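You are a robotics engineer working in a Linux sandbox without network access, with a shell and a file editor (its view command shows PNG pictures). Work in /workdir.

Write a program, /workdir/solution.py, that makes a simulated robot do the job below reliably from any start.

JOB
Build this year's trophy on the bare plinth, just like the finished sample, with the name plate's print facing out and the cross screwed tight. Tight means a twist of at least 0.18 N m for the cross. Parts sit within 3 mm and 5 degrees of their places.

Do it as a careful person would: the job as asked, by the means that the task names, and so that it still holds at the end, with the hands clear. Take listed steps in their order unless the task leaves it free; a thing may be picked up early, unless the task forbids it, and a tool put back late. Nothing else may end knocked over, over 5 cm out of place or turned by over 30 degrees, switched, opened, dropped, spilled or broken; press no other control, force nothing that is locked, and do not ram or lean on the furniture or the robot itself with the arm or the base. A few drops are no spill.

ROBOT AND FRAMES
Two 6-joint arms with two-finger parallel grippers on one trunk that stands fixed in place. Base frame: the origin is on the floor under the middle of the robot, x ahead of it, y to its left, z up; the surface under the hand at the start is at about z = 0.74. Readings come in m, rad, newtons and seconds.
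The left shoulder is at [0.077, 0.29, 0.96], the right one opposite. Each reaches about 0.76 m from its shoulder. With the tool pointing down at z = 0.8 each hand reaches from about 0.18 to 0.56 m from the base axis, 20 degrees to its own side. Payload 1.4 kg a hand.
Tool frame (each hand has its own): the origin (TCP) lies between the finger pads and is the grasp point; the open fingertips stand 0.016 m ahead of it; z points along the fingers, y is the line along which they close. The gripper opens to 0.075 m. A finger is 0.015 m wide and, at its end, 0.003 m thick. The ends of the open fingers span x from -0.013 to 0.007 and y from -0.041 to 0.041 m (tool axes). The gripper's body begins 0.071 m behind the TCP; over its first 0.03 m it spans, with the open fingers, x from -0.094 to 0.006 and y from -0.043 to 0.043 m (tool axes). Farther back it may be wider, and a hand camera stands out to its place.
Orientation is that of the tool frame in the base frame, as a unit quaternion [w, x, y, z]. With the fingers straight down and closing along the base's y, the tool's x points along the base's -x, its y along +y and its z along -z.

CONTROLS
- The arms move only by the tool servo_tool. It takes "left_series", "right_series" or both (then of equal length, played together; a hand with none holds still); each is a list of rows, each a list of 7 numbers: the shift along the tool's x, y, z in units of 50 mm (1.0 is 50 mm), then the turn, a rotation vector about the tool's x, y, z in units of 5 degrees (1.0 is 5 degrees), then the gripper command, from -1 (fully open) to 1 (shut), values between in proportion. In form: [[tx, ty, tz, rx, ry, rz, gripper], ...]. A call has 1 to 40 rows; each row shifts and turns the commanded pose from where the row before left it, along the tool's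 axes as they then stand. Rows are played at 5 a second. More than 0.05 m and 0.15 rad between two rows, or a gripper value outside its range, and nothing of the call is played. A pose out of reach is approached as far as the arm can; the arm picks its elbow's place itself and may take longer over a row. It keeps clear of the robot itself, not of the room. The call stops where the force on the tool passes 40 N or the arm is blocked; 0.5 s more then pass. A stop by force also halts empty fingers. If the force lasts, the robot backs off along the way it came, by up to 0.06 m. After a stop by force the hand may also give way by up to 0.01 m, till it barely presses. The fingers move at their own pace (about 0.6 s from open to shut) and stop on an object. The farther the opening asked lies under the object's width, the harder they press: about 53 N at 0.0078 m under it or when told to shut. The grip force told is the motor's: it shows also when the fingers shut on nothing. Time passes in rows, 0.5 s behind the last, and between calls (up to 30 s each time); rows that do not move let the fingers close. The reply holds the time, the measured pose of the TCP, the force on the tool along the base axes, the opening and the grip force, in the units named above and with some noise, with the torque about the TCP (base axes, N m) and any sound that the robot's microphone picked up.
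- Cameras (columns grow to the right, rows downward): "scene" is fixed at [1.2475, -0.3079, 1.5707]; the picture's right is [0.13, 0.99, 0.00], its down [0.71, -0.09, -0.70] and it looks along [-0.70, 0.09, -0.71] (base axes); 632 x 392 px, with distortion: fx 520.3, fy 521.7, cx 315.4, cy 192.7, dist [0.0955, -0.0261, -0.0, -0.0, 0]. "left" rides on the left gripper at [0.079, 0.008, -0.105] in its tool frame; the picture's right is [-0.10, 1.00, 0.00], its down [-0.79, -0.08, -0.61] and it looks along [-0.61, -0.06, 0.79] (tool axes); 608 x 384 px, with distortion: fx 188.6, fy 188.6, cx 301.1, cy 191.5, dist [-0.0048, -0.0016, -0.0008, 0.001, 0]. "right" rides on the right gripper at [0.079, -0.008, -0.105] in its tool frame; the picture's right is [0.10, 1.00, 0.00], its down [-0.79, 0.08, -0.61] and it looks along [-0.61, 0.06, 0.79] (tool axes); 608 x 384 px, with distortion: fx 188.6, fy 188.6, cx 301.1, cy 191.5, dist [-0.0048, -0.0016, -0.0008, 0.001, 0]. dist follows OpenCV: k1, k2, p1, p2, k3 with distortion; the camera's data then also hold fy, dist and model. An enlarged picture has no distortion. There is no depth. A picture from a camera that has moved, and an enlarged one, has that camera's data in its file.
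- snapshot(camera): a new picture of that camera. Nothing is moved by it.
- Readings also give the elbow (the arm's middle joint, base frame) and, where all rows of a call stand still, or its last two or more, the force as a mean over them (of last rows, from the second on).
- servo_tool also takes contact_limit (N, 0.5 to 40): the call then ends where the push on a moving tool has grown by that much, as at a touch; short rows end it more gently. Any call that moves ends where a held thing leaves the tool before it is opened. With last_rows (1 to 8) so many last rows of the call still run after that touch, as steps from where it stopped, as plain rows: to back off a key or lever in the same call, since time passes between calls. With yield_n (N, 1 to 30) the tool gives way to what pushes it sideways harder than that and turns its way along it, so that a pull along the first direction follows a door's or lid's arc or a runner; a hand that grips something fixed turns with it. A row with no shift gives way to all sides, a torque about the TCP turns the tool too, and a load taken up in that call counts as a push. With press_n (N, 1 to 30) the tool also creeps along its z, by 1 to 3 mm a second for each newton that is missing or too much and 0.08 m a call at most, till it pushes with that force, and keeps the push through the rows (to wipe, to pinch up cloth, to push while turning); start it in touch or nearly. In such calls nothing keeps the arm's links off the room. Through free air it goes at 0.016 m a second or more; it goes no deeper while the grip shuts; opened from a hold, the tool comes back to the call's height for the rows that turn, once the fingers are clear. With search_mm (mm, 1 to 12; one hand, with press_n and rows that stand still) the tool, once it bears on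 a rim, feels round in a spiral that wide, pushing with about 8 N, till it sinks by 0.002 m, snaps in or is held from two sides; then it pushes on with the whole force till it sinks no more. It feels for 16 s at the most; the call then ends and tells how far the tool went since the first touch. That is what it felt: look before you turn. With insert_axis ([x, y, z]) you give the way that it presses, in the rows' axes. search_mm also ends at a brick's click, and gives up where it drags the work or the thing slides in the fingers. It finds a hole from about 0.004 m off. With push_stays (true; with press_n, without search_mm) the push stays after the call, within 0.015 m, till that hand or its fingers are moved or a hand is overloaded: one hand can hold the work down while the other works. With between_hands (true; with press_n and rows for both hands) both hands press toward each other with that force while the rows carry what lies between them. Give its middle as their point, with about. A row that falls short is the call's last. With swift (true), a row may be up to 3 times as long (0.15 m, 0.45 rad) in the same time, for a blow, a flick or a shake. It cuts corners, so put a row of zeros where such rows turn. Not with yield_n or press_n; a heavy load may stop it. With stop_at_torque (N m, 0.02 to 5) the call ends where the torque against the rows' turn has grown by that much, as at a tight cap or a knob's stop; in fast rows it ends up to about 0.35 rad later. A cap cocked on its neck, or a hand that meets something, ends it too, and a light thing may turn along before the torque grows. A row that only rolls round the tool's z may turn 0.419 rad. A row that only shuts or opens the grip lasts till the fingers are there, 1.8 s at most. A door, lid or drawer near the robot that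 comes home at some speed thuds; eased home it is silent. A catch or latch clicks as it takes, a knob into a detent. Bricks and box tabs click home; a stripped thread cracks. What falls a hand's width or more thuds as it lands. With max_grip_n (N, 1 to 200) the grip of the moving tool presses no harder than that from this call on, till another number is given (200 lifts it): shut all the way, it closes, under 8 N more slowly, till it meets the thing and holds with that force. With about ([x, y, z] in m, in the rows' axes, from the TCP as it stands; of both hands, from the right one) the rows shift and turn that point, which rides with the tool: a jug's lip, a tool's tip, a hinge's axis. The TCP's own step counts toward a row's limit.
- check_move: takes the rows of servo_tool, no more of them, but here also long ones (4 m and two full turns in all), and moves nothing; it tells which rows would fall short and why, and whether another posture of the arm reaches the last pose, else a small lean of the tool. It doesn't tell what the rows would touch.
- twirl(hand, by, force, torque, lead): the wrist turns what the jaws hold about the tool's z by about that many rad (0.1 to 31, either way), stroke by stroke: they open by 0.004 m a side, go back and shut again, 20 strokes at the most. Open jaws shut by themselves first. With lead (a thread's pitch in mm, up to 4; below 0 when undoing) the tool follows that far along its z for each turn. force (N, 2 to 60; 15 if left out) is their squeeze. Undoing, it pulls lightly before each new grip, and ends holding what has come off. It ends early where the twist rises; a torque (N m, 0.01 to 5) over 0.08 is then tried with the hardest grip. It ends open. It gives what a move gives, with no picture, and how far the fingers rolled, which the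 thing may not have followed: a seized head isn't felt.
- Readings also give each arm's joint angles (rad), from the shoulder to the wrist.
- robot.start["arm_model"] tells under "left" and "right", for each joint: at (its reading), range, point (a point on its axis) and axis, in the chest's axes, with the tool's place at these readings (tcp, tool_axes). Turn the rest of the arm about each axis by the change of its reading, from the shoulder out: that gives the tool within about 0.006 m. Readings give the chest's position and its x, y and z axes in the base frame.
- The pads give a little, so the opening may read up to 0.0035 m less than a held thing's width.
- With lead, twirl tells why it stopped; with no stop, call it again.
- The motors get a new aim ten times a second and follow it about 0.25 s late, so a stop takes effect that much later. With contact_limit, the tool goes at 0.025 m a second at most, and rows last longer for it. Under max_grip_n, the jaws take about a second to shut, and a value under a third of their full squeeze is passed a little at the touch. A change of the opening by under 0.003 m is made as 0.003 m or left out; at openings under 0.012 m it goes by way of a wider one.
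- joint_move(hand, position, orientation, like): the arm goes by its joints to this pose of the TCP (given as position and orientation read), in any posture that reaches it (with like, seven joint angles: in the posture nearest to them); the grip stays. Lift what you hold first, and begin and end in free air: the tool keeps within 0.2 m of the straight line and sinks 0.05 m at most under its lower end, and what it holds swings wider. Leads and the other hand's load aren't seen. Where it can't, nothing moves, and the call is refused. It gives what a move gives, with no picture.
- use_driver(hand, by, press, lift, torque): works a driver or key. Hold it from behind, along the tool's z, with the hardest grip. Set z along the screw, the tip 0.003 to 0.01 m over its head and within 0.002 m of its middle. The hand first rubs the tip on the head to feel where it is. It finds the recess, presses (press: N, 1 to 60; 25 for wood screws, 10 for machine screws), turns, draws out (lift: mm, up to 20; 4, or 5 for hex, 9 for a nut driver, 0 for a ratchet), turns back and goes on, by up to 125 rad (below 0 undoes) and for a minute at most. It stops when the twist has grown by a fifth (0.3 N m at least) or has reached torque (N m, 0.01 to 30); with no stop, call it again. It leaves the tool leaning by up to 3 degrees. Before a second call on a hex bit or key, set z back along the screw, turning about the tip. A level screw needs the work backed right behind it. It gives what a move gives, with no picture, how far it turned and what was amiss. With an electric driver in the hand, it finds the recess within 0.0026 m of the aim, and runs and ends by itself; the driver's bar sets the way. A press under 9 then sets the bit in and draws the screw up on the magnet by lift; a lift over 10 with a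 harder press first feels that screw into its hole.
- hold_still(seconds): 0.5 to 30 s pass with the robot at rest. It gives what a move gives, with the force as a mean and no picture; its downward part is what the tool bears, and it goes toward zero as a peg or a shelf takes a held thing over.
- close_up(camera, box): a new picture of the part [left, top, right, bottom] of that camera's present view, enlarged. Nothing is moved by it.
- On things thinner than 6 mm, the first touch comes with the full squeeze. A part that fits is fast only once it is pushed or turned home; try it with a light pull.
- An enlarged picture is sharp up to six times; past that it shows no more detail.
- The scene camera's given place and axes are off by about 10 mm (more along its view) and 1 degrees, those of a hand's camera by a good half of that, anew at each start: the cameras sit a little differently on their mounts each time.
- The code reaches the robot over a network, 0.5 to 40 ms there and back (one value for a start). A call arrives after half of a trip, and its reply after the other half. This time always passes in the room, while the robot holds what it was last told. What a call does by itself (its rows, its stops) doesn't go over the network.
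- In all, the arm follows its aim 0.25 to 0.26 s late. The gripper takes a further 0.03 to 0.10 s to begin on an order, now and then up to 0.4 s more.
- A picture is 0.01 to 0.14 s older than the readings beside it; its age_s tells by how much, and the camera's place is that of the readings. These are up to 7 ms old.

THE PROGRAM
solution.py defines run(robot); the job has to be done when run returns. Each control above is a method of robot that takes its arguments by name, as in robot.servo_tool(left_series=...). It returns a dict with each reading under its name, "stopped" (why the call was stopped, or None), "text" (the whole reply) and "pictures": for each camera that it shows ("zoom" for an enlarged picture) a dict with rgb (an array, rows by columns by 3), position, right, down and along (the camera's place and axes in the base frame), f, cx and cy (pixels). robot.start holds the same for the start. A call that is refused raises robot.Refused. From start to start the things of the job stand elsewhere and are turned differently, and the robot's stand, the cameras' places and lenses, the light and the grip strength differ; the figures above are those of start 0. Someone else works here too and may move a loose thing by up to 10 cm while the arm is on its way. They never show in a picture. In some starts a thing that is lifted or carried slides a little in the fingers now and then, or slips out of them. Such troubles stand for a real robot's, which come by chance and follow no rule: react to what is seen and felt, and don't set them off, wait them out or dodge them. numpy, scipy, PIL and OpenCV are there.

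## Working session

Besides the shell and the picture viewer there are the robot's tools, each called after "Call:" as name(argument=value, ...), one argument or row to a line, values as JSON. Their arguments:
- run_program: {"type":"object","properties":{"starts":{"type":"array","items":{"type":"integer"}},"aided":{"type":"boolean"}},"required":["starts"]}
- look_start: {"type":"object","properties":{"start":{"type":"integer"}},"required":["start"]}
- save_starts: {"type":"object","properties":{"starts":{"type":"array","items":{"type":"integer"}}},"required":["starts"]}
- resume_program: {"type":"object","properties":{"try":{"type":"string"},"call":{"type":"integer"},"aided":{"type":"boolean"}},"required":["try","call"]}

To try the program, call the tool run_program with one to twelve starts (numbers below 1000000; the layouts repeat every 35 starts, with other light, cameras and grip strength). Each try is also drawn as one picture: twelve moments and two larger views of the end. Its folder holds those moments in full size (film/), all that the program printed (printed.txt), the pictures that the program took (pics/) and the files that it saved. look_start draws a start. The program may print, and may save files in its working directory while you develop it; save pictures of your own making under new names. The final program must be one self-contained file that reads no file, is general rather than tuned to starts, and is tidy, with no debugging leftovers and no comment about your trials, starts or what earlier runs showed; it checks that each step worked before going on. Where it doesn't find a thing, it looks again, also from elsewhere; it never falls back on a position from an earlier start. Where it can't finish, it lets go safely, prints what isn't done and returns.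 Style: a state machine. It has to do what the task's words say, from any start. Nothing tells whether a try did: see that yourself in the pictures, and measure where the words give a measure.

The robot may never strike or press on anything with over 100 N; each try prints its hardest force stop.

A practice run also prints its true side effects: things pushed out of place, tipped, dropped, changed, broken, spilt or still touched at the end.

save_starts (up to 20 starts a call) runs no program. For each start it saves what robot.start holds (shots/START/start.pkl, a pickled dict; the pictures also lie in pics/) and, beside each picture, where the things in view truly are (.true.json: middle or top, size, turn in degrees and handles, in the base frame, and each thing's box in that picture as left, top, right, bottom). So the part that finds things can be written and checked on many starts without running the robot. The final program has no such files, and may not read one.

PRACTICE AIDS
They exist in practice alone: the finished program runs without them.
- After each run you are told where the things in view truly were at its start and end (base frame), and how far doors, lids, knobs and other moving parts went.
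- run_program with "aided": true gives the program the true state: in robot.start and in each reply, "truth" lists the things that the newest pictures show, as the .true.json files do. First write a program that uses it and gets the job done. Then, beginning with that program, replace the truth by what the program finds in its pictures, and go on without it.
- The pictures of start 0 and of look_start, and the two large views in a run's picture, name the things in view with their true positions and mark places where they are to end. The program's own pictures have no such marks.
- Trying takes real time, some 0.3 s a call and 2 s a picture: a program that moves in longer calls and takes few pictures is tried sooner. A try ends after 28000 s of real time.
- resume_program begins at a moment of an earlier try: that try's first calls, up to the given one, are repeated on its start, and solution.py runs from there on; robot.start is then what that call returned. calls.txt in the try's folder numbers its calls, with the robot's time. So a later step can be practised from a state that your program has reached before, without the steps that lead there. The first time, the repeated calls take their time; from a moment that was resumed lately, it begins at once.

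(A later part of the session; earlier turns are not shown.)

```bash
cd /workdir && cat dev/h_sight.py
```

```text
# ---------------------------------------------------------------- looking about

def around(obstacle, height):
    """A ring of points a little outside an obstacle."""
    return circle(np.hypot(*obstacle[3:5]) + obstacle[6] + 0.01, height, 8) + [*obstacle[:2], 0]


def well_inside(shown):
    """The places of the grid that are shown together with their four neighbours."""
    return shown & (~shown @ (cdist(GRID, GRID) < 0.05) == 0)


class Lookout:
    """Finds out where the hands and the things truly are."""

    def __init__(self, arms, bench):
        self.arms, self.bench = arms, bench
        self.random = np.random.default_rng(1)

    def rest(self, arm, obstacles):
        posture = rest_posture(arm, self.bench.table)
        if np.abs(arm.joints - posture).max() > 0.1:
            arm.go(posture, obstacles)

    def viewpoints(self, arm, obstacles, low, high, count, towards=None):
        """Random postures that are clear of the obstacles, with the TCP between two corners."""
        places = self.random.uniform(low, high, (count, 3))
        aims = places - arm.linkage.base if towards is None else towards - places
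        headings = np.arctan2(aims[:, 1], aims[:, 0]) + self.random.uniform(-0.8, 0.8, count)
        leans = self.random.uniform(*((-0.3, 0.6) if towards is None else (0, 1.1)), count)
        postures = arm.posture(np.array([pose(leaning(*angles), place) for place, *angles in zip(places, headings, leans)]))
        postures = postures[arm.linkage.slack(postures) > 0.12]
        return postures[arm.clearance(postures, obstacles) > 0.03]

    def high_viewpoints(self, arm, count, towards=None):
        """Viewpoints on the arm's own side that are safe whatever stands on the table."""
        near, far = np.sort(np.sign(arm.linkage.base[1]) * np.array([-0.1, 0.42]))
        return self.viewpoints(arm, self.bench.unknown(), (0.2, near, self.bench.table + 0.2),
                               (0.55 if towards is not None else 0.66, far, self.bench.table + 0.38), count, towards)

    def measure_hand(self, arm, calibration):
        for variant in range(3):
            arm.go(rest_posture(arm, self.bench.table, variant), self.bench.unknown())
            view = arm.look(apply(arm.tool, block((7,), (-45, 45), (16, -20))))
            fit = fit_fingers(view, arm.opening, arm.mount)
            note('fingers',fit.support,fit.error,twist(inverse(arm.mount)@inverse(fit.frame))/MM)
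            if fit.support > 0.8:
                return calibration.add_fingers(arm, fit)
        raise Trouble("the %s fingers were not found in their camera's picture" % arm.side)

    def find_plinth(self):
        """Searches for the plinth that is being built on. Returns the arm that sees it, and its fit."""
        bench = self.bench
        for variant in (1, 2, 0):
            for arm in self.arms:
                arm.go(rest_posture(arm, bench.table, variant), bench.unknown())
                for place in dark_blocks(arm.look(), bench.table)[:3]:
                    if bench.sample is None or np.linalg.norm(place - bench.sample[:3, 3]) > 0.05:
                        fit = first_plinth_fit(arm.look(place + PLINTH_POINTS, 1.8), place, bench.built)
                        if fit:
                            return arm, fit
        raise Trouble("the plinth was not found")

    def find_plinth_again(self):
        arm, fit = self.find_plinth()
        self.bench.plinth, self.bench.plinth_lost = self.upright(arm.camera, fit.frame), False

    def calibrate(self):
        """Looks at the plinth from many postures to learn how each arm's readings are off."""
        bench, obstacles = self.bench, self.bench.unknown()
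        for arm in self.arms:
            self.rest(arm, obstacles)
        calibration = Calibration(self.arms, bench.table)
        for arm in self.arms:
            self.measure_hand(arm, calibration)
        calibration.add_plinth(*self.find_plinth())
        for arm in self.arms:
            self.rest(arm.other, obstacles)
            used, points = [arm.joints], apply(calibration.plinth, PLINTH_POINTS)
            postures = self.high_viewpoints(arm, 3000, points.mean(0))
            postures = postures[arm.sees(postures, points).all(1)]
            while calibration.agreeing(arm) < 7:
                if len(used) > 14 or not len(postures):
                    raise Trouble("the sightings of the plinth disagree")
                apart = np.linalg.norm(postures[:, None] - used, axis=2).min(1)
                used.append(postures[np.argsort(apart)[int(len(apart) * (0.5 if len(used) < 2 else 0.95))]])
                arm.go(used[-1], obstacles)
                doubt = 1 / (1 + calibration.agreeing(arm))
                view = arm.look(apply(calibration.plinth, PLINTH_POINTS), 1.25 + 0.7 * doubt)
                fit = fit_plinth(view, inverse(arm.camera) @ calibration.plinth, 0.015 * doubt, 0.04 * doubt)
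                note(arm.side,fit.support,twist(inverse(calibration.plinth)@arm.camera@fit.frame)/MM)
                if fit.support > 0.85:
                    calibration.add_plinth(arm, fit)
        bench.plinth = calibration.plinth
        bench.table = bench.plinth[2, 3] - PLINTH_HEIGHT
        note('cal',calibration.values/MM,*[np.linalg.norm(calibration.sighting_misses(a),axis=1) for a in self.arms])

    def find_sample(self, arm, view):
        bench = self.bench
        for place in dark_blocks(view, bench.table):
            if np.linalg.norm(place - bench.plinth[:3, 3]) > 0.1:
                close = arm.look(np.vstack([place + PLINTH_POINTS, place + 0.2 * UP]), 1.4)
                fit = first_plinth_fit(close, place, list(SHAPES))
                if fit:
                    return self.upright(arm.camera, fit.frame)
        return None

    def upright(self, camera, frame):
        """A plinth's pose on the table, from its pose in a camera's frame."""
        seen = camera @ frame
        return standing(*seen[:2, 3], self.bench.table + PLINTH_HEIGHT, bearing(seen[:3, 0]))

    @staticmethod
    def legible(eyes, points):
        """For each eye and point on the table: is the view near and steep enough to tell what lies there?"""
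        return np.sum((points - eyes) ** 2, -1) < 0.9 * (eyes - points)[..., 2]

    def in_view(self, arm, points, obstacles):
        return arm.sees(arm.joints, points, obstacles)[0] & self.legible(arm.camera[:3, 3], points)

    def scan(self, arm):
        """Brings the bench up to date with all that one wide picture shows. Returns the places of unexplained things."""
        bench, view, into = self.bench, arm.look(), inverse(arm.camera)
        if bench.sample is None:
            bench.sample = self.find_sample(arm, view)
        tall, eye = bench.trophies(), arm.camera[:3, 3]
        shown = self.in_view(arm, bench.grid, tall)
        columns, rows = view.project(apply(into, bench.grid[shown])).T.astype(int)
        bench.bare[shown] |= view.maps["table"][rows.clip(0, view.height - 1), columns.clip(0, view.width - 1)] > 0.8
        known, confirmed, leads = np.zeros((view.height, view.width), bool), [], []

        def zone_of(pieces, frame):
            distance = np.linalg.norm(apply(frame, pieces[0]).mean(0) - eye)
            return grown(silhouette(view, pieces, into @ frame), int(view.focal * 0.005 / distance) + 1)

        for name, frame in list(bench.loose.items()):
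            shape, zone = bench.shapes[name], zone_of(bench.shapes[name].pieces, frame)
            edge_on = shape is PLATE and abs(unit(eye - frame[:3, 3]) @ frame[:3, 0]) < 0.3
            if edge_on or not self.in_view(arm, apply(frame, shape.corners), bench.things([name])).all():
                known |= zone
            elif view.maps[shape.hue][zone].sum() > 0.4 * silhouette(view, shape.pieces, into @ frame).sum():
                known |= zone
                confirmed.append(name)
            else:
                note('gone',name)
                del bench.loose[name]
        for name in sorted(bench.fallen.difference(bench.loose, bench.built)):
            if self.look_for(arm, view, name):
                known |= zone_of(SHAPES[name].pieces, bench.loose[name])
        taken = (view.maps["yellow"] + view.maps["white"] > 0.5) & ~known
        bench.clutter = [thing for thing in bench.clutter if not self.in_view(arm, around(thing, bench.table), tall).all()
                         or taken[zone_of([around(thing, bench.table)], np.eye(4))].mean() > 0.03]
        for patch in patches(view, 12):
            place = view.on_plane(centroid(patch), bench.table + 0.008)
            rim = grown(patch, 3) & ~grown(patch, 1)
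            if (known[patch].mean() < 0.3 and view.maps["table"][rim].mean() > 0.3 and self.legible(eye, place)
                    and unblocked(eye[None], place[None], tall, 0.003)[0] and not self.examine(arm, view, patch, confirmed)):
                leads.append(place)
        return leads

    def unexplained(self, view, name):
        """The patches of a thing's material that are none of the other known things."""
        bench, material = self.bench, "white" if SHAPES[name].material == "white" else "gold"
        pieces = [apply(frame, bench.shapes[other].points) for other, frame in bench.loose.items() if other != "holder"]
        for plinth, names in ((bench.plinth, bench.built), (bench.sample, SHAPES)):
            if plinth is not None:
                pieces += [apply(plinth, piece) for piece in SLOT_RIM + [np.vstack(placed(other)) for other in names]]
        seen = [piece for piece in (apply(inverse(view.camera), piece) for piece in pieces) if piece[:, 2].min() > 0.005]
        size = round(view.focal * 0.004)
        mask = (view.maps[material] > 0.5) & view.over_table & ~grown(silhouette(view, seen, np.eye(4)), size // 2 + 1)
        return [filled(blob) for blob in blobs(grown(grown(mask, -(size // 2)), size // 2), 8 * size ** 2)]

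    def look_for(self, arm, view, name):
        """Takes a close look at whatever might be a fallen thing, nearest to where it was first. True if it is found."""
        bench, eye = self.bench, arm.camera[:3, 3]
        places = [view.on_plane(centroid(patch), bench.table + 0.012) for patch in self.unexplained(view, name)]
        places = [place for place in places if self.legible(eye, place)]
        for place in sorted(places, key=lambda place: np.linalg.norm(place - bench.last_seen.get(name, bench.plinth)[:3, 3]))[:4]:
            close = arm.look(place + block((-40, 40), (-40, 40), (-12, 20)))
            pixel = close.project(apply(inverse(arm.camera), place))
            floors = [floor[2] for floor in bench.floors(place).values()]
            for patch in sorted(self.unexplained(close, name), key=lambda patch: np.linalg.norm(centroid(patch) - pixel))[:1]:
                frame = fit_fallen(close, patch, name, floors, lambda frame: self.covers(arm, name, frame))
                if frame is not None:
                    bench.enter(name, frame)
                    return True
        return False

    def covers(self, arm, name, frame):
        """All that may hide a thing from an arm's camera."""
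        fingers_seen = [apply(inverse(arm.camera) @ arm.other.tool, piece) for piece in fingers(arm.other.opening)]
        near = np.linalg.norm((arm.other.tool - frame)[:3, 3]) < 0.06
        return arm.finger_covers() + fingers_seen * int(near) + self.bench.covers(arm.camera, name, apply(frame, SHAPES[name].corners))

    def examine(self, arm, view, patch, confirmed):
        """Takes a close look at an unexplained patch, and enters it as one of the job's things (True) or as clutter."""
        bench = self.bench
        edge = np.argwhere(grown(patch, 2) & ~grown(patch, 1))[:, ::-1]
        spread = np.array([view.on_plane(pixel, bench.table) for pixel in edge])
        middle = view.on_plane(centroid(patch), bench.table)
        if arm.sees(arm.joints, spread, bench.trophies()).mean() < 0.5 or np.ptp(spread, axis=0).max() > 0.2:
            return False
        close = arm.look(spread, 1.6)
        pixel = close.project(apply(inverse(arm.camera), middle))
        near = sorted(patches(close, 0.3 * patch.sum()), key=lambda other: np.linalg.norm(centroid(other) - pixel))
        ruled_out = {*confirmed, *bench.built, *bench.fallen, "name plate" if "name plate" in bench.fallen else "holder"}
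        shapes = {name: shape for name, shape in AT_REST.items() if name not in ruled_out}
        covers = arm.finger_covers() + bench.covers(arm.camera, None, [middle + 0.03 * unit(arm.camera[:3, 3] - middle)])
        found = identify(close, near[0], bench.table, shapes, covers) if near else None
        if found:
            bench.enter(*found)
            confirmed.append(found[0])
            return True
        if not view.contains(edge, 1).all() or view.maps["table"][edge[:, 1], edge[:, 0]].mean() < 0.55:
            return False
        sight = middle - arm.camera[:3, 3]
        depth = np.ptp(spread @ level(bearing(sight)))
        height = min(depth * -sight[2] / np.hypot(*sight[:2]), np.ptp(spread, axis=0).max())
        bench.add_clutter(footprint(spread + height * UP))
        note('clutter',footprint(spread + height * UP))
        return False

    def survey(self, wanted, hint=None):
        """Looks over the table from fresh viewpoints until the wanted things are found.

        With a hint it looks near that place first; without one it goes on until little is left unseen.
        """
        bench = self.bench
        reach = np.min([np.linalg.norm(GRID - arm.linkage.base[:2], axis=1) for arm in self.arms], 0)
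        worth, doubt = 1.0 * (reach < 0.74) * (np.abs(GRID[:, 1]) < 0.62), np.full(len(GRID), 6.0)
        if hint is not None:
            worth *= 1 + 30 * (np.linalg.norm(GRID - hint[:2], axis=1) < 0.14)
        for arm in self.arms:
            self.rest(arm, bench.obstacles())
        choices = []
        for arm in self.arms:
            postures = self.high_viewpoints(arm, 2000)[:250]
            eyes = (arm.linkage.forward(postures) @ arm.mount)[:, None, :3, 3]
            shown = self.legible(eyes, bench.grid) & arm.sees(postures, bench.grid, alone=True)
            choices += [(arm, *choice) for choice in zip(postures, well_inside(shown))]
        for _ in range(14):
            arm, posture, expected = choices.pop(int(np.argmax([worth @ choice[2] for choice in choices])))
            found = all(name in bench.loose for name in wanted)
            if found and (hint is not None or bench.sample is not None and worth @ expected < 25):
                break
            self.rest(arm.other, bench.unknown())
            arm.go(posture, bench.unknown())
            leads = self.scan(arm)
            note('survey',arm.side,arm.camera[:3,3],worth@expected,len(bench.loose),np.array(leads)[:,:2].tolist() if leads else '')
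            worth *= np.where(well_inside(self.in_view(arm, bench.grid, bench.trophies())), 0.05, np.where(expected, 0.5, 1))
            for lead in leads:
                near = np.linalg.norm(GRID - lead[:2], axis=1) < 0.04
                worth[near], doubt[near] = doubt[near], doubt[near] / 3

    def sight(self, arm, name, frame, shift, tilt=0.01, border=1.5):
        """A thing's pose as this arm now sees it, or None if it is not near the given pose; for the plate also its face."""
        shape = (self.bench.shapes if name in self.bench.loose else SHAPES)[name]
        view = arm.look(apply(frame, shape.corners + np.sign(shape.corners - shape.middle) * shift), border)
        covers = self.covers(arm, name, frame)
        fit = fit_thing(view, shape, inverse(arm.camera) @ frame, shift, tilt, covers)
        note('measure',name,fit.support,share(view,shape.material,shape.pieces,fit.frame,covers),(twist(inverse(frame)@arm.camera@fit.frame)/MM).round(1),fit=(shape.pieces,fit.frame))
        if fit.support < np.interp(share(view, shape.material, shape.pieces, fit.frame, covers), (0.15, 0.5), (0.9, 0.55)):
            return None, None
        face, flip = read_plate(view, fit.frame) if shape is PLATE else (None, np.eye(4))
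        return arm.camera @ fit.frame @ flip, face

    def measure(self, *arguments):
        return self.sight(*arguments)[0]

    def read_print(self, name):
        """Looks at the faces of a fallen plate from close by, until it is clear where its print is."""
        bench, choices, faces = self.bench, [], {}
        frame, things = bench.loose[name], bench.things([name, "holder"])
        middle, corners = apply(frame, PLATE.middle), apply(frame, PLATE.corners)
        for arm in self.arms:
            self.rest(arm, bench.obstacles())
        for arm in self.arms:
            postures = self.viewpoints(arm, bench.obstacles(), middle + [-0.2, -0.2, 0.06], middle + [0.1, 0.2, 0.2], 3000, middle)
            postures = postures[arm.sees(postures, (middle + corners) / 2, things).all(1)]
            sights = (arm.linkage.forward(postures) @ arm.mount)[:, :3, 3] - middle
            squareness = sights @ frame[:3, 0] / np.linalg.norm(sights, axis=1) ** 1.5 * arm.sees(postures, corners, things).mean(1)
            choices += [(np.max(side * squareness), side, arm, postures[np.argmax(side * squareness)])
                        for side in (-1, 1) if side * frame[2, 0] > -0.6 and np.any(side * squareness > 0)]
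        for _, side, arm, posture in sorted(choices, key=lambda choice: -choice[0]):
            if "printed" not in faces.values() and not faces.get(side):
                self.rest(arm.other, bench.obstacles())
                arm.go(posture, bench.obstacles())
                seen, faces[side] = self.sight(arm, name, bench.loose[name], 0.01, 0.1)
                if seen is not None:
                    bench.enter(name, levelled(name, seen))
        if not any(faces.values()):
            del bench.loose[name]
            raise Trouble("the print of the name plate could not be read")

    def misplacement(self, arm, plinth, name, yaw=0.0):
        """How far a thing is from its place on the plinth, along and about its own axes; None if it is not seen there."""
        goal = arm.camera @ plinth @ goal_on_plinth(name) @ pose(turn(yaw * UP))
        seen = self.measure(arm, name, goal, 0.005 if name == "cross" else 0.003, (0.02, 0.02, 0.1))
        return None if seen is None else twist(inverse(goal) @ seen)

    def watch(self, watcher, across, postures):
        """Puts an arm where it sees the whole trophy across a heading, clear of the other arm's postures.

        Returns the plinth's pose in its camera's frame.
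        """
        bench = self.bench
        tip = apply(bench.plinth, ROD_LENGTH * UP)
        points = np.vstack([apply(bench.plinth, PLINTH_POINTS), tip - 0.02 * UP, tip + circle(0.025, 0.02, 6)])
        choices = self.viewpoints(watcher, bench.obstacles(), tip + [-0.25, -0.3, -0.02], tip + [0.1, 0.3, 0.15], 6000, tip)
        choices = choices[watcher.sees(choices, points, alone=True).all(1) & watcher.sees(choices, points[:-6]).all(1)]
        choices = choices[watcher.apart(choices, watcher.other, postures) > 0.035]
        if not len(choices):
            raise Trouble("the %s arm finds no place to watch the rod from" % watcher.side)
        sights = tip - (watcher.linkage.forward(choices) @ watcher.mount)[:, :3, 3]
        lengths = np.linalg.norm(sights, axis=1)
        behind = tip + sights * (tip[2] - bench.table) / np.maximum(-sights[:, 2:], 0.01)
        plain = (cdist(behind, bench.grid[bench.bare]) < 0.05).sum(1) > 3
        plain &= unblocked(behind, tip + 0.2 * sights, bench.things(["rod"]), 0.03)
        costs = (np.abs(np.abs(wrap(np.arctan2(sights[:, 1], sights[:, 0]) - across)) - np.pi / 2) * 3
                 + np.abs(np.arcsin(-sights[:, 2] / lengths) - 20 * DEG) * 3 + lengths * 8 - 0.9 * plain)
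        note('watch',len(choices),plain[np.argmin(costs)],costs.min(),sights[np.argmin(costs)],across/DEG)
        watcher.go(choices[np.argmin(costs)], bench.obstacles())
        return self.measure_plinth(watcher)

    def face_trophy(self, arm):
        """Puts an arm in front of the trophy and the other at rest. Returns the plinth's pose in its camera's frame."""
        self.rest(arm.other, self.bench.obstacles())
        return self.watch(arm, bearing(self.bench.plinth[:3, 1]) - 0.4 * np.sign(arm.linkage.base[1]), [arm.other.joints])

    def measure_plinth(self, arm):
        bench = self.bench
        view = arm.look(apply(bench.plinth, PLINTH_POINTS), 1.3)
        fit = fit_plinth(view, inverse(arm.camera) @ bench.plinth, 0.006, 0.015, arm.finger_covers(), bench.built)
        note('plinth',fit.support,twist(inverse(bench.plinth)@arm.camera@fit.frame)/MM,fit=(PLINTH_FACE,fit.frame))
        bench.plinth_lost = fit.support < 0.6
        if bench.plinth_lost:
            raise Trouble("the plinth is not where it was")
        return fit.frame
```

```bash
cd /workdir && cat dev/g_plan.py
```

```text
# ---------------------------------------------------------------- the table, and ways to take things

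TABLE = 0.74
TALLEST = 0.25              # nothing on the table stands higher than this
GRID = np.mgrid[0.14:0.87:0.04, -0.72:0.73:0.04].reshape(2, -1).T       # places at which the table is looked at
POST_OPENING = 26 * MM      # lets the fingers swing freely about the top of the cross
APPROACH = 0.045            # the hand comes straight down from this far above a grasp
SKIM = 1.5 * MM             # the fingertips are aligned no lower than this over what a thing lies on
SWEEP_LENGTH = 0.07         # a thing that is out of the fingers' reach is pushed this far
LEANS = np.arange(-24, 64, 3) * DEG


def footprint(points):
    """The least upright box around some points."""
    (x, y), (length, width), degrees = cv2.minAreaRect(np.float32(points[:, :2]) * 1000)
    return prism(x * MM, y * MM, points[:, 2].max(), length * MM, width * MM, degrees * DEG)


def solid(shape, frame):
    """The obstacle that a thing makes."""
    points = apply(frame, shape.points)
    if (isinstance(shape, TurnedPart) or shape is CROSS) and abs(frame[2, 2]) > 0.95:
        return prism(*frame[:2, 3], points[:, 2].max(), radius=shape.radius)
    return footprint(points)


def in_front(piece, points, eye):
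    """Is the eye on a piece's side of that face of its box which parts it best from some points?"""
    faces = np.r_[np.eye(3), -np.eye(3)]
    extents = np.max(piece @ faces.T, 0)
    best = np.argmax(np.min(points @ faces.T, 0) - extents)
    return faces[best] @ eye < extents[best]


class Bench:
    """What is known of the table and the things on it."""

    def __init__(self):
        self.table = TABLE
        self.bare = np.zeros(len(GRID), bool)       # where the table's top has been seen
        self.plinth = self.sample = None
        self.plinth_lost = False
        self.loose = {}                             # poses of the things that lie on the table
        self.last_seen = {}                         # their last known poses, which outlast a loss
        self.built = []                             # names of the things that are in place on the plinth
        self.fallen = set()                         # names of the things that may lie anyhow; the plate once it is out
        self.clutter = []                           # obstacles for whatever else was seen

    def enter(self, name, frame):
        """Notes where a thing lies. Clutter at the same place was a partial view of it."""
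        self.loose[name] = self.last_seen[name] = frame
        place, own = np.r_[apply(frame, self.shapes[name].middle)[:2], self.table], solid(self.shapes[name], frame)
        self.clutter = [thing for thing in self.clutter
                        if distances([thing], place) > 0.005 and distances([own], np.r_[thing[:2], self.table]) > 0.01]

    def add_clutter(self, obstacle):
        """Of two estimates of one thing, the lower one is kept."""
        same = [thing for thing in self.clutter if np.linalg.norm(thing[:2] - obstacle[:2]) < 0.025]
        self.clutter = [thing for thing in self.clutter if np.linalg.norm(thing[:2] - obstacle[:2]) >= 0.025]
        self.clutter.append(min(same + [obstacle], key=lambda thing: thing[2]))

    @property
    def shapes(self):
        """What each thing looks like on the table."""
        return {**AT_REST, **{name: SHAPES[name] for name in self.fallen}}

    @property
    def grid(self):
        return np.c_[GRID, np.full(len(GRID), self.table)]

    def room(self):
        """The table, and walls to either side beyond which there may be anything."""
        sides = np.r_[GRID[self.bare, 1], -0.62, 0.5]
        return [prism(0.5, 0, self.table, 1.4, 3.0), prism(0.5, sides.min() - 0.5, 2.0, 2.0, 1.0),
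                prism(0.5, sides.max() + 0.5, 2.0, 2.0, 1.0)]

    def unknown(self):
        """The obstacles while it is not known what stands where."""
        return self.obstacles() + [prism(0.8, 0, self.table + TALLEST, 0.9, 3.0), prism(0.5, 0, self.table + 0.06, 1.0, 3.0)]

    def covers(self, camera, name, points):
        """The other things that may hide some points from a camera, in the camera's frame."""
        solids = [(frame, piece) for other, frame in self.loose.items() if other != name
                  for piece in (self.shapes[other].pieces if other == "holder" else [self.shapes[other].points])]
        solids += [(self.plinth, np.vstack(placed(other))) for other in self.built
                   if other != name and (name not in self.built or other == "name plate")]
        if name not in self.built:
            solids += [(self.plinth, piece) for piece in PLINTH_BLOCK + ROD]
        solids = [apply(inverse(camera) @ frame, piece) for frame, piece in solids
                  if in_front(piece, apply(inverse(frame), points), apply(inverse(frame), camera[:3, 3]))]
        return [piece for piece in solids if piece[:, 2].min() > 0.005]

    def floors(self, place):
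        """The obstacles on which a thing near a place may lie, by name."""
        found = {"table": self.room()[0], "plinth": footprint(apply(self.plinth, PLINTH_POINTS))}
        if "holder" in self.loose:
            found["holder"] = footprint(apply(self.loose["holder"], HOLDER))
        return {name: floor for name, floor in found.items() if distances([floor], np.r_[place[:2], self.table]) < 0.04}

    def trophies(self, without=()):
        """The obstacles that the plinth, what is built on it and the sample make."""
        found = []
        for plinth, names in ((self.plinth, set(self.built) - set(without)), (self.sample, SHAPES)):
            if plinth is not None:
                found += [footprint(apply(plinth, PLINTH_POINTS))] * (plinth is self.sample or "plinth" not in without)
                found += [solid(SHAPES[name], plinth @ goal_on_plinth(name)) for name in names]
        if self.plinth is not None and "rod" not in without:
            found.append(prism(*apply(self.plinth, ROD_LENGTH * UP), radius=ROD_RADIUS))
        return found

    def things(self, without=()):
        return (self.clutter + self.trophies(without)
                + [solid(self.shapes[name], frame) for name, frame in self.loose.items() if name not in without])

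    def obstacles(self, without=()):
        return self.room() + self.things(without)

    def beside(self, name, frame):
        """The obstacles around a thing, and apart from them those beneath it."""
        lowest = apply(frame, SHAPES[name].points)[:, 2].min()
        under, floor = min(self.floors(frame[:3, 3]).items(), key=lambda item: abs(item[1][2] - lowest))
        floors = [np.r_[each[:2], min(each[2], lowest), each[3:]] for each in (floor, self.room()[0])]
        return self.things([name, under]) + self.room()[1:], floors

    def free_spots(self, name):
        near = cdist(GRID, GRID) < 0.06
        return self.grid[(near @ self.bare.astype(int) >= 7) & (distances(self.things([name]), self.grid) > 0.05)]


def pinching(point, floor, heading, lean):
    """The tool's pose with its pads over a point and its lowest corner at a height."""
    axes = leaning(heading, lean)
    position = point - axes @ PAD_POINT
    position[2] = floor - np.min(FINGER_CORNERS @ axes[2])
    return pose(axes, position)


def heading_of(tool):
    return wrap(bearing(tool[:3, 1]) - np.pi / 2)


def lean_of(tool):
    return float(np.arctan2(-tool[2, 0], -tool[2, 2]))


def carrying(frame, hold, heading):
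    """The tool's pose that holds a thing at a pose, turned about the thing's upright to give a heading."""
    swing = heading - heading_of(frame @ inverse(hold))
    return pose(turn(swing * UP) @ frame[:3, :3], frame[:3, 3]) @ inverse(hold)


def pivoted(hold, turning):
    """A hold after its thing has turned about the pads."""
    return pose(turn(turning), PAD_POINT) @ pose(None, -PAD_POINT) @ hold


def outward_of(arm, frame):
    return bearing(frame[:3, 3] - arm.linkage.base)


def workable(arm, tools, lifts, slack=0.07):
    """For each tool pose: does the arm reach it at all these heights above it?"""
    lifted = np.stack([shifted(np.array(tools), lift * UP) for lift in lifts], 1)
    return arm.linkage.slack(arm.posture(lifted)).min(1) > slack


def odd_grasp_choices(name, frame, outward):
    """The grasps on a thing that is tipped over: pinches along a nearly level line, at some points (mm) across and up it."""
    shape, (x, y, z) = SHAPES[name], frame[:3, :3].T
    floor = apply(frame, shape.points)[:, 2].min() + SKIM
    if name == "name plate":
        pinches = [(WIDEST, y, [(0, up) for up in (24, 30, 17, 10, 4)]), (0.022, x, [(0, 26)]),
                   (0.05, z, [(across, 17) for across in (0, -12, 12, -22, 22, -30, 30)])]
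    elif name == "cross":
        pinches = [(0.048, x, [(0, 26)]), (0.058, z, [(0, 20)]), (POST_OPENING, y, [(0, 26)])]
    else:
        ways = [UP] if abs(z[2]) < 0.95 else [level(outward + aside) for aside in np.arange(6) * 30 * DEG]
        up = (shape.belly if z[2] < -0.9 else shape.waist) / MM
        pinches = [(min(WIDEST, 2 * shape.radius + 0.016), unit(np.cross(z, way)), [(0, up)]) for way in ways]

    def choice(point, line, lean, extra):
        axes = leaning(bearing(line) - np.pi / 2, lean)
        axes = turn(np.arcsin(line[2]) * np.cross(axes[:, 1], UP)) @ axes
        position = point - axes @ PAD_POINT
        position[2] = max(position[2], floor - np.min(FINGER_CORNERS @ axes[2]))
        tool = pose(axes, position)
        return tool, 2 * abs(angle_between(axes[:, 2], -z) - 42 * DEG) + abs(wrap(heading_of(tool) - outward)) + extra

    return [(opening, [choice(apply(frame, np.r_[0, point] * MM), sign * line, lean, 0.7 * rank + abs(point[0]) / 4)
                       for rank, point in enumerate(points) for sign in (1, -1) for lean in LEANS])
            for opening, line, points in pinches if abs(line[2]) < 0.75]


def grasp_choices(name, frame, outward):
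    """Families of tool poses that take a resting thing: the opening that they need, and each pose with its cost."""
    place = frame[:3, 3]

    def family(point, floor, headings, best_lean, weight, extra=0.0):
        return [(pinching(point, floor, heading, lean), weight * abs(lean - best_lean * DEG) + abs(wrap(heading - outward)) + extra)
                for lean in LEANS for heading in headings]

    if not usual(name, frame):
        return odd_grasp_choices(name, frame, outward)
    if name == "name plate":
        ahead = bearing(frame[:3, 0]) + np.array([0, np.pi])
        return [(WIDEST, family(place, place[2] + 18 * MM, ahead, 39, 4) + family(place, place[2] + 27 * MM, ahead, 39, 4, 2)),
                (0.022, family(place, place[2] + 20 * MM, ahead + np.pi / 2, 24, 2, 1))]
    if name == "cross":
        along = bearing(frame[:3, 2]) + np.array([0, np.pi])
        bar, middle = apply(frame, [26 * MM * UP, CROSS.middle])
        return [(0.048, family(bar, bar[2] - 4.5 * MM, along, -6, 4)),
                (0.058, family(middle, bar[2] - 4.5 * MM, along + np.pi / 2, 30, 2, 1))]
    part, headings = STACK[name], outward + np.arange(-135, 136, 15) * DEG
    return [(min(WIDEST, part.width + 0.016), family(place, place[2] + part.pinch, headings, 44, 6)
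             + family(place, place[2] + part.waist - 0.001, headings[7:12], 44, 6, 2))]


def deliverable(arm, bench, name, holds, opening, caution=1.0):
    """For each way of holding a thing: can the arm bring it to its place on the plinth?"""
    if name == "name plate":
        tools = bench.plinth @ goal_on_plinth(name) @ np.linalg.inv(holds)
        good = workable(arm, tools, (0, 0.05), 0.07 * caution)
        good &= (tools @ arm.mount)[:, 2, 3] > bench.plinth[2, 3] + 0.02 * caution
        for lift in (0, 0.03):
            postures = arm.posture(shifted(tools[good], lift * UP))
            good[good] = arm.clearance(postures, bench.obstacles([name]), opening, alone=True) > 0.006 * caution
        return good
    tip = bench.plinth @ pose(None, ROD_LENGTH * UP)
    tools = [carrying(tip, hold, outward_of(arm, tip)) for hold in holds]
    least, most = (60, 180) if name == "cross" else (33, 68)
    steep = np.array([least < lean_of(tool) / DEG < most and abs(tool[2, 1]) < 0.3 for tool in tools])
    return steep & workable(arm, tools, (0.04, 0, -0.01) if name == "cross" else (0.04, 0, -0.05))


def layable(name, hold, opening):
    """The rests (rank and upward direction) in which a hand can leave a thing that it holds so."""
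    spheres, ups = hand_spheres(opening), stable_ups(name, -hold[2, :3])
    lowest = np.min(apply(inverse(hold), spheres[:, :3]) @ ups.T - spheres[:, 3:], 0) - np.min(SHAPES[name].points @ ups.T, 0)
    return [(rank, up) for rank, up in enumerate(ups) if lowest[rank] > -0.002 and hold[2, :3] @ up < -0.3]


Grasp = namedtuple("Grasp", "cost arm frame hold opening")


def rest_posture(arm, table, variant=0):
    heading, lean, x, y = ((-0.15, 0.35, 0.26, 0.31), (-0.5, 0.45, 0.29, 0.22), (0.1, 0.15, 0.25, 0.27))[variant]
    sign = np.sign(arm.linkage.base[1])
    return arm.posture(pose(leaning(sign * heading, lean), (x, sign * y, table + 0.32)))


def plan_grasps(arms, bench, name, frame):
    """The ways to take a thing, the best first. Those that lead straight to its place come before all others."""
    grasps, shape = [], SHAPES[name]
    marks, (things, floors) = apply(frame, (shape.middle + shape.corners) / 2), bench.beside(name, frame)
    for arm in arms:
        for opening, choices in grasp_choices(name, frame, outward_of(arm, frame)):
            tools, costs = map(np.array, zip(*choices))
            keep = workable(arm, tools, (0, APPROACH), 0.015)
            if not keep.any():
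                continue
            tools, holds, postures = tools[keep], np.linalg.inv(tools[keep]) @ frame, arm.posture(tools[keep])
            above = arm.posture(shifted(tools, APPROACH * UP))
            gaps = np.minimum(*(arm.clearance(each, things, opening, alone=True) for each in (postures, above)))
            gaps = np.minimum(gaps, arm.apart(above, arm.other, [rest_posture(arm.other, bench.table)], opening))
            heights = arm.clearance(postures, floors, opening, alone=True)
            hidden = sum(weight * ~arm.sees(arm.posture(shifted(tools, lift * UP)), marks, things, opening, True).all(1)
                         for lift, weight in ((APPROACH, 4), (0.004, 2)))
            detours = np.array([0 if direct else 2 + min([rank for rank, _ in layable(name, hold, opening)], default=9)
                                for hold, direct in zip(holds, deliverable(arm, bench, name, holds, opening))])
            reach = np.linalg.norm(frame[:2, 3] - arm.linkage.base[:2])
            cramped = (250 * np.maximum(0.02 - gaps, 0) + 60 * np.maximum(0.08 - arm.linkage.slack(postures), 0)
                       + 500 * np.maximum(0.003 - heights, 0))
            costs = costs[keep] + cramped + hidden + 3 * reach + 10 * detours
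            grasps += [Grasp(costs[index], arm, frame, holds[index], opening)
                       for index in np.flatnonzero((gaps > 0.003) & (heights > 0.0005))]
    return sorted(grasps, key=lambda grasp: grasp.cost)


def plan_relay(arm, bench, name, hold):
    """A pose on free table in which the arm can leave a thing, for a better grasp."""
    arms, opening, trials = (arm, arm.other), min(arm.opening + 0.016, WIDEST), []
    taken_along = {"name plate": (1, 0, -1), "cross": UP}.get(name, -UP)
    for _, up in layable(name, hold, opening):
        rest = resting(SHAPES[name], Rotation.align_vectors([UP], [up])[0].as_matrix())
        frames = np.array([standing(*spot, yaw) @ rest for spot in bench.free_spots(name) for yaw in np.arange(0, 360, 20) * DEG]
                          ).reshape(-1, 4, 4)
        frames = frames[workable(arm, frames @ inverse(hold), (0, APPROACH), 0.12)]
        postures = arm.posture(frames @ inverse(hold))
        gaps = arm.clearance(postures, bench.things([name]) + bench.room()[1:], opening, True)
        fine = (gaps > 0.015) & (arm.clearance(postures, bench.room()[:1], opening, True) > -0.003)
        frames, gaps = frames[fine], gaps[fine]
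        costs = [min(6 * abs(np.linalg.norm(frame[:2, 3] - each.linkage.base[:2]) - 0.42)
                     + np.hypot(*way[:2]) * abs(wrap(bearing(way) - outward_of(each, frame))) for each in arms)
                 + 0.5 * abs(wrap(heading_of(frame @ inverse(hold)) - outward_of(arm, frame))) - 50 * min(gap, 0.04)
                 for frame, way, gap in zip(frames, frames[:, :3, :3] @ taken_along, gaps)]
        trials += [grasp for index in np.argsort(costs)[:10] for grasp in plan_grasps(arms, bench, name, frames[index])[:1]]
    if not trials:
        raise Trouble("there is no free place to put the %s" % name)
    return min(trials, key=lambda grasp: grasp.cost).frame


def plan_sweep(arms, bench, name, frame):
    """An arm, the pose of its shut fingers behind a thing, and the shift with which they push it into the open.

    A plate that stands is pushed over onto its back.
    """
    shape, things, choices = SHAPES[name], bench.things([name]) + bench.room()[1:], []
    points, middle, shares = apply(frame, shape.points), apply(frame, shape.middle), np.linspace(0, 1, 5)[:, None]
    floor = max(middle[2] - 0.002, points[:, 2].min())
    for way in map(level, np.arange(0, 360, 15) * DEG):
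        room = distances(things, points + shares[..., None] * SWEEP_LENGTH * way).min(1)
        if room.min() < min(room[0], 0) - 0.003 or np.sum(cdist(bench.grid[bench.bare], [middle + 0.1 * way]) < 0.06) < 3:
            continue
        behind = middle + (np.min((points - middle) @ way) - 0.008) * way
        for arm in arms:
            tools = np.array([pinching(behind + across * np.cross(UP, way), floor, outward_of(arm, frame) + aside, lean)
                              for across in np.array([0, -0.5, 0.5]) * np.abs((points - middle) @ np.cross(UP, way)).max()
                              for aside in np.arange(-80, 81, 20) * DEG for lean in LEANS[4::5]])
            shifts = [APPROACH * UP, SWEEP_LENGTH * way + APPROACH * UP, *(shares * SWEEP_LENGTH * way)]
            postures = arm.posture(np.stack([shifted(tools, shift) for shift in shifts]))
            keep = arm.linkage.slack(postures).min(0) > 0.03
            if keep.any():
                gaps = np.min([arm.clearance(each, things, 0.0, alone=True) for each in postures[:, keep]], 0)
                gaps = np.minimum(gaps, arm.clearance(postures[2, keep], [solid(shape, frame)], 0.0, alone=True) + 0.004)
                costs = (np.linalg.norm(tools[keep] @ np.r_[PAD_POINT, 1] - np.r_[behind, 1], axis=1) - 6 * np.minimum(gaps, 0.008)
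                         - min(room[-1], 0.04) - 0.2 * (shape is PLATE) * way @ frame[:3, 0])
                choices += [(cost, arm, tool, SWEEP_LENGTH * way) for cost, tool, gap in zip(costs, tools[keep], gaps) if gap > 0.001]
    if not choices:
        raise Trouble("no hand can get at the %s" % name)
    return min(choices, key=lambda choice: choice[0])[1:]


def turning_grip(cross, heading, lean, lift=0.0):
    """The tool's pose on the top of the cross as it stands on the rod."""
    return pinching(cross[:3, 3], cross[2, 3] + 33 * MM + lift, heading, lean)


def plan_strokes(arms, bench, cross):
    """The arm, the lean and the range of headings that leave most room for quarter turns of the cross."""
    best = []
    for arm, lean in ((arm, lean) for arm in arms for lean in np.array([55, 62, 69]) * DEG):
        headings = outward_of(arm, cross) + np.arange(-70, 71, 5) * DEG
        postures = arm.posture(np.array([turning_grip(cross, heading, lean) for heading in headings]))
        gaps = arm.clearance(postures, bench.obstacles(SHAPES), POST_OPENING, alone=True)
        room = np.minimum(np.minimum(2 * arm.linkage.slack(postures), 0.3), np.nan_to_num(gaps) * 25)
        best += [(room[low:low + 21].min() - 0.002 * abs(low - 4) - 0.3 * (lean - 55 * DEG), arm, lean, headings[low:low + 21])
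                 for low in range(9)]
    room, *choice = max(best, key=lambda choice: choice[0])
    if room < -0.08:
        raise Trouble("neither arm can turn the cross")
    return choice


def plan_hold_down(arm, bench, sweep):
    """The pose in which a shut hand bears on the plinth, clear of the other arm's postures."""
    points = apply(bench.plinth, block((-8, -35), (-46, 46), (0,)))
    choices = [(pinching(point, point[2], outward_of(arm, bench.plinth) + aside, lean), abs(lean - 0.6) + abs(aside) / 2 + index // 2)
               for index, point in enumerate(points) for lean in np.arange(20, 61, 5) * DEG for aside in np.arange(-70, 71, 10) * DEG]
    tools, costs = map(np.array, zip(*choices))
    keep = workable(arm, tools, (0, APPROACH))
    gaps = np.inf
    for lift in (0.012, APPROACH):
        postures = arm.posture(shifted(tools[keep], lift * UP))
        gaps = np.minimum(gaps, np.minimum(arm.clearance(postures, bench.obstacles(), 0.0, alone=True) + 0.01,
                                           arm.apart(postures, arm.other, sweep, 0.0)))
    if not np.any(gaps > 0.012):
        raise Trouble("the %s hand has no room to hold the plinth down" % arm.side)
    return tools[keep][np.argmin(costs[keep] - 200 * np.minimum(gaps, 0.021))]
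```

```bash
cd /workdir && sed -n 283,334p dev/i_job.py; cat dev/t78.py
```

```text
    # -------- the name plate

    def sight_slot(self, shift=0.003):
        """The plate's pose at the slot's mouth, as the carrying arm reckons places, and how far it is above that.

        Close to the brass rim the plate's edges are unclear, so its hold is renewed only higher up, and never edge-on.
        """
        arm, into, plinth = self.arm, inverse(self.arm.camera), self.seen_plinth
        view = arm.look(np.vstack([apply(plinth, PLINTH_POINTS), apply(self.held, PLATE.corners)]), 1.1)
        plate, height = into @ self.held, apply(inverse(plinth), self.held[:3, 3])[2]
        if not self.by_faces:
            foot = [apply(plate, block((-2, 2), (-36, 36), (-1, max(1, -height / MM))))] if height < 0.005 else []
            fit = fit_thing(view, PLATE, plate, 0.002, 0.02, arm.finger_covers() + foot)
            note('plate',fit.support,'hold',(twist(inverse(plate)@fit.frame)/MM).round(1))
            if fit.support < 0.5:
                raise Trouble("the name plate was not found in the picture")
            plate, self.hold = fit.frame, self.hold if foot else arm.mount @ fit.frame
        slot = fit_plinth(view, into @ plinth, shift, 0.015, arm.finger_covers() + [apply(plate, PLATE.points)])
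        note('slot',slot.support,'miss',(twist(inverse(slot.frame @ pose(None, (SLOT_X, 0, 0))) @ plate)/MM).round(1),fit=(PLATE.pieces,plate),f2=(PLINTH_FACE,slot.frame),f3=(SLOT_RIM,slot.frame),f4=(SLOT,slot.frame))
        self.bench.plinth_lost = slot.support < 0.6
        if self.bench.plinth_lost:
            raise Trouble("the slot was not found in the picture")
        self.seen_plinth = arm.camera @ slot.frame
        return self.seen_plinth @ pose(None, (SLOT_X, 0, 0)), (inverse(slot.frame) @ plate)[2, 3]

    def insert_plate(self):
        """Stands the plate in its slot. Where it lands on the rim instead, it is lifted and aligned anew."""
        arm, bench = self.arm, self.bench
        self.lookout.rest(arm.other, bench.obstacles())
        arm.load, self.seen_plinth = None, bench.plinth
        arm.go(arm.posture(bench.plinth @ pose(None, (SLOT_X, 0, 0.04)) @ inverse(self.hold)), bench.obstacles())
        for _ in range(4):
            self.check_hold()
            mouth, height = self.sight_slot(0.008)
            arm.glide([shifted(mouth @ inverse(self.hold), 0.012 * UP)], free=True)
            mouth, height = self.enter(self.sight_slot, (0.0005, 0.0006), 0.007, 0.003)
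            for beyond in (0.003, 0.006, 0.009):
                arm.glide([shifted(mouth @ inverse(self.hold), -(SLOT_DEPTH + beyond) * UP)], 0.002)
                mouth, height = self.sight_slot()
                if not -SLOT_DEPTH / 2 <= height < -0.002:
                    break
            if height < -SLOT_DEPTH / 2:
                break
            self.misses[self.name] += 1
            arm.glide([shifted(arm.tool, 0.04 * UP)], free=True)
        else:
            raise Trouble("the name plate did not go into its slot")
        self.release()
        arm.glide([shifted(arm.tool, APPROACH * UP)])
        peek(self,'name plate')
        return State.VERIFY
from ck import *
import re
for run in sorted(glob.glob('runs/05[8]_start*')):
    S=shots(run[5:]);L=open(run+'/log.txt').read().split('\n');state=''
    for l in L:
        if ' == ' in l: state=l.split(' == ')[1]
        m=re.match(r'\d+\[(\d+)\] measure name plate',l)
        if m and (state=='VERIFY name plate' or state.startswith('INSPECT')):
            i=int(m.group(1));pl=S[i-1]['fits'][0][1];v=view_of(S[i]);g=pl@goal_on_plinth('name plate')
            cov=[apply(inverse(S[i]['mount']),p) for p in fingers(S[i]['w'])]+[apply(g,block((-2,2),(-38,38),(-1,9)))]
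            f=fit_thing(v,PLATE,g,.003,(.08,.02,.05),cov)
            print(run[5:],i,state[:4],'%.2f %.2f'%(f.support,share(v,'gold',PLATE.pieces,f.frame,cov)),(twist(inverse(g)@f.frame)/MM).round(1))
```

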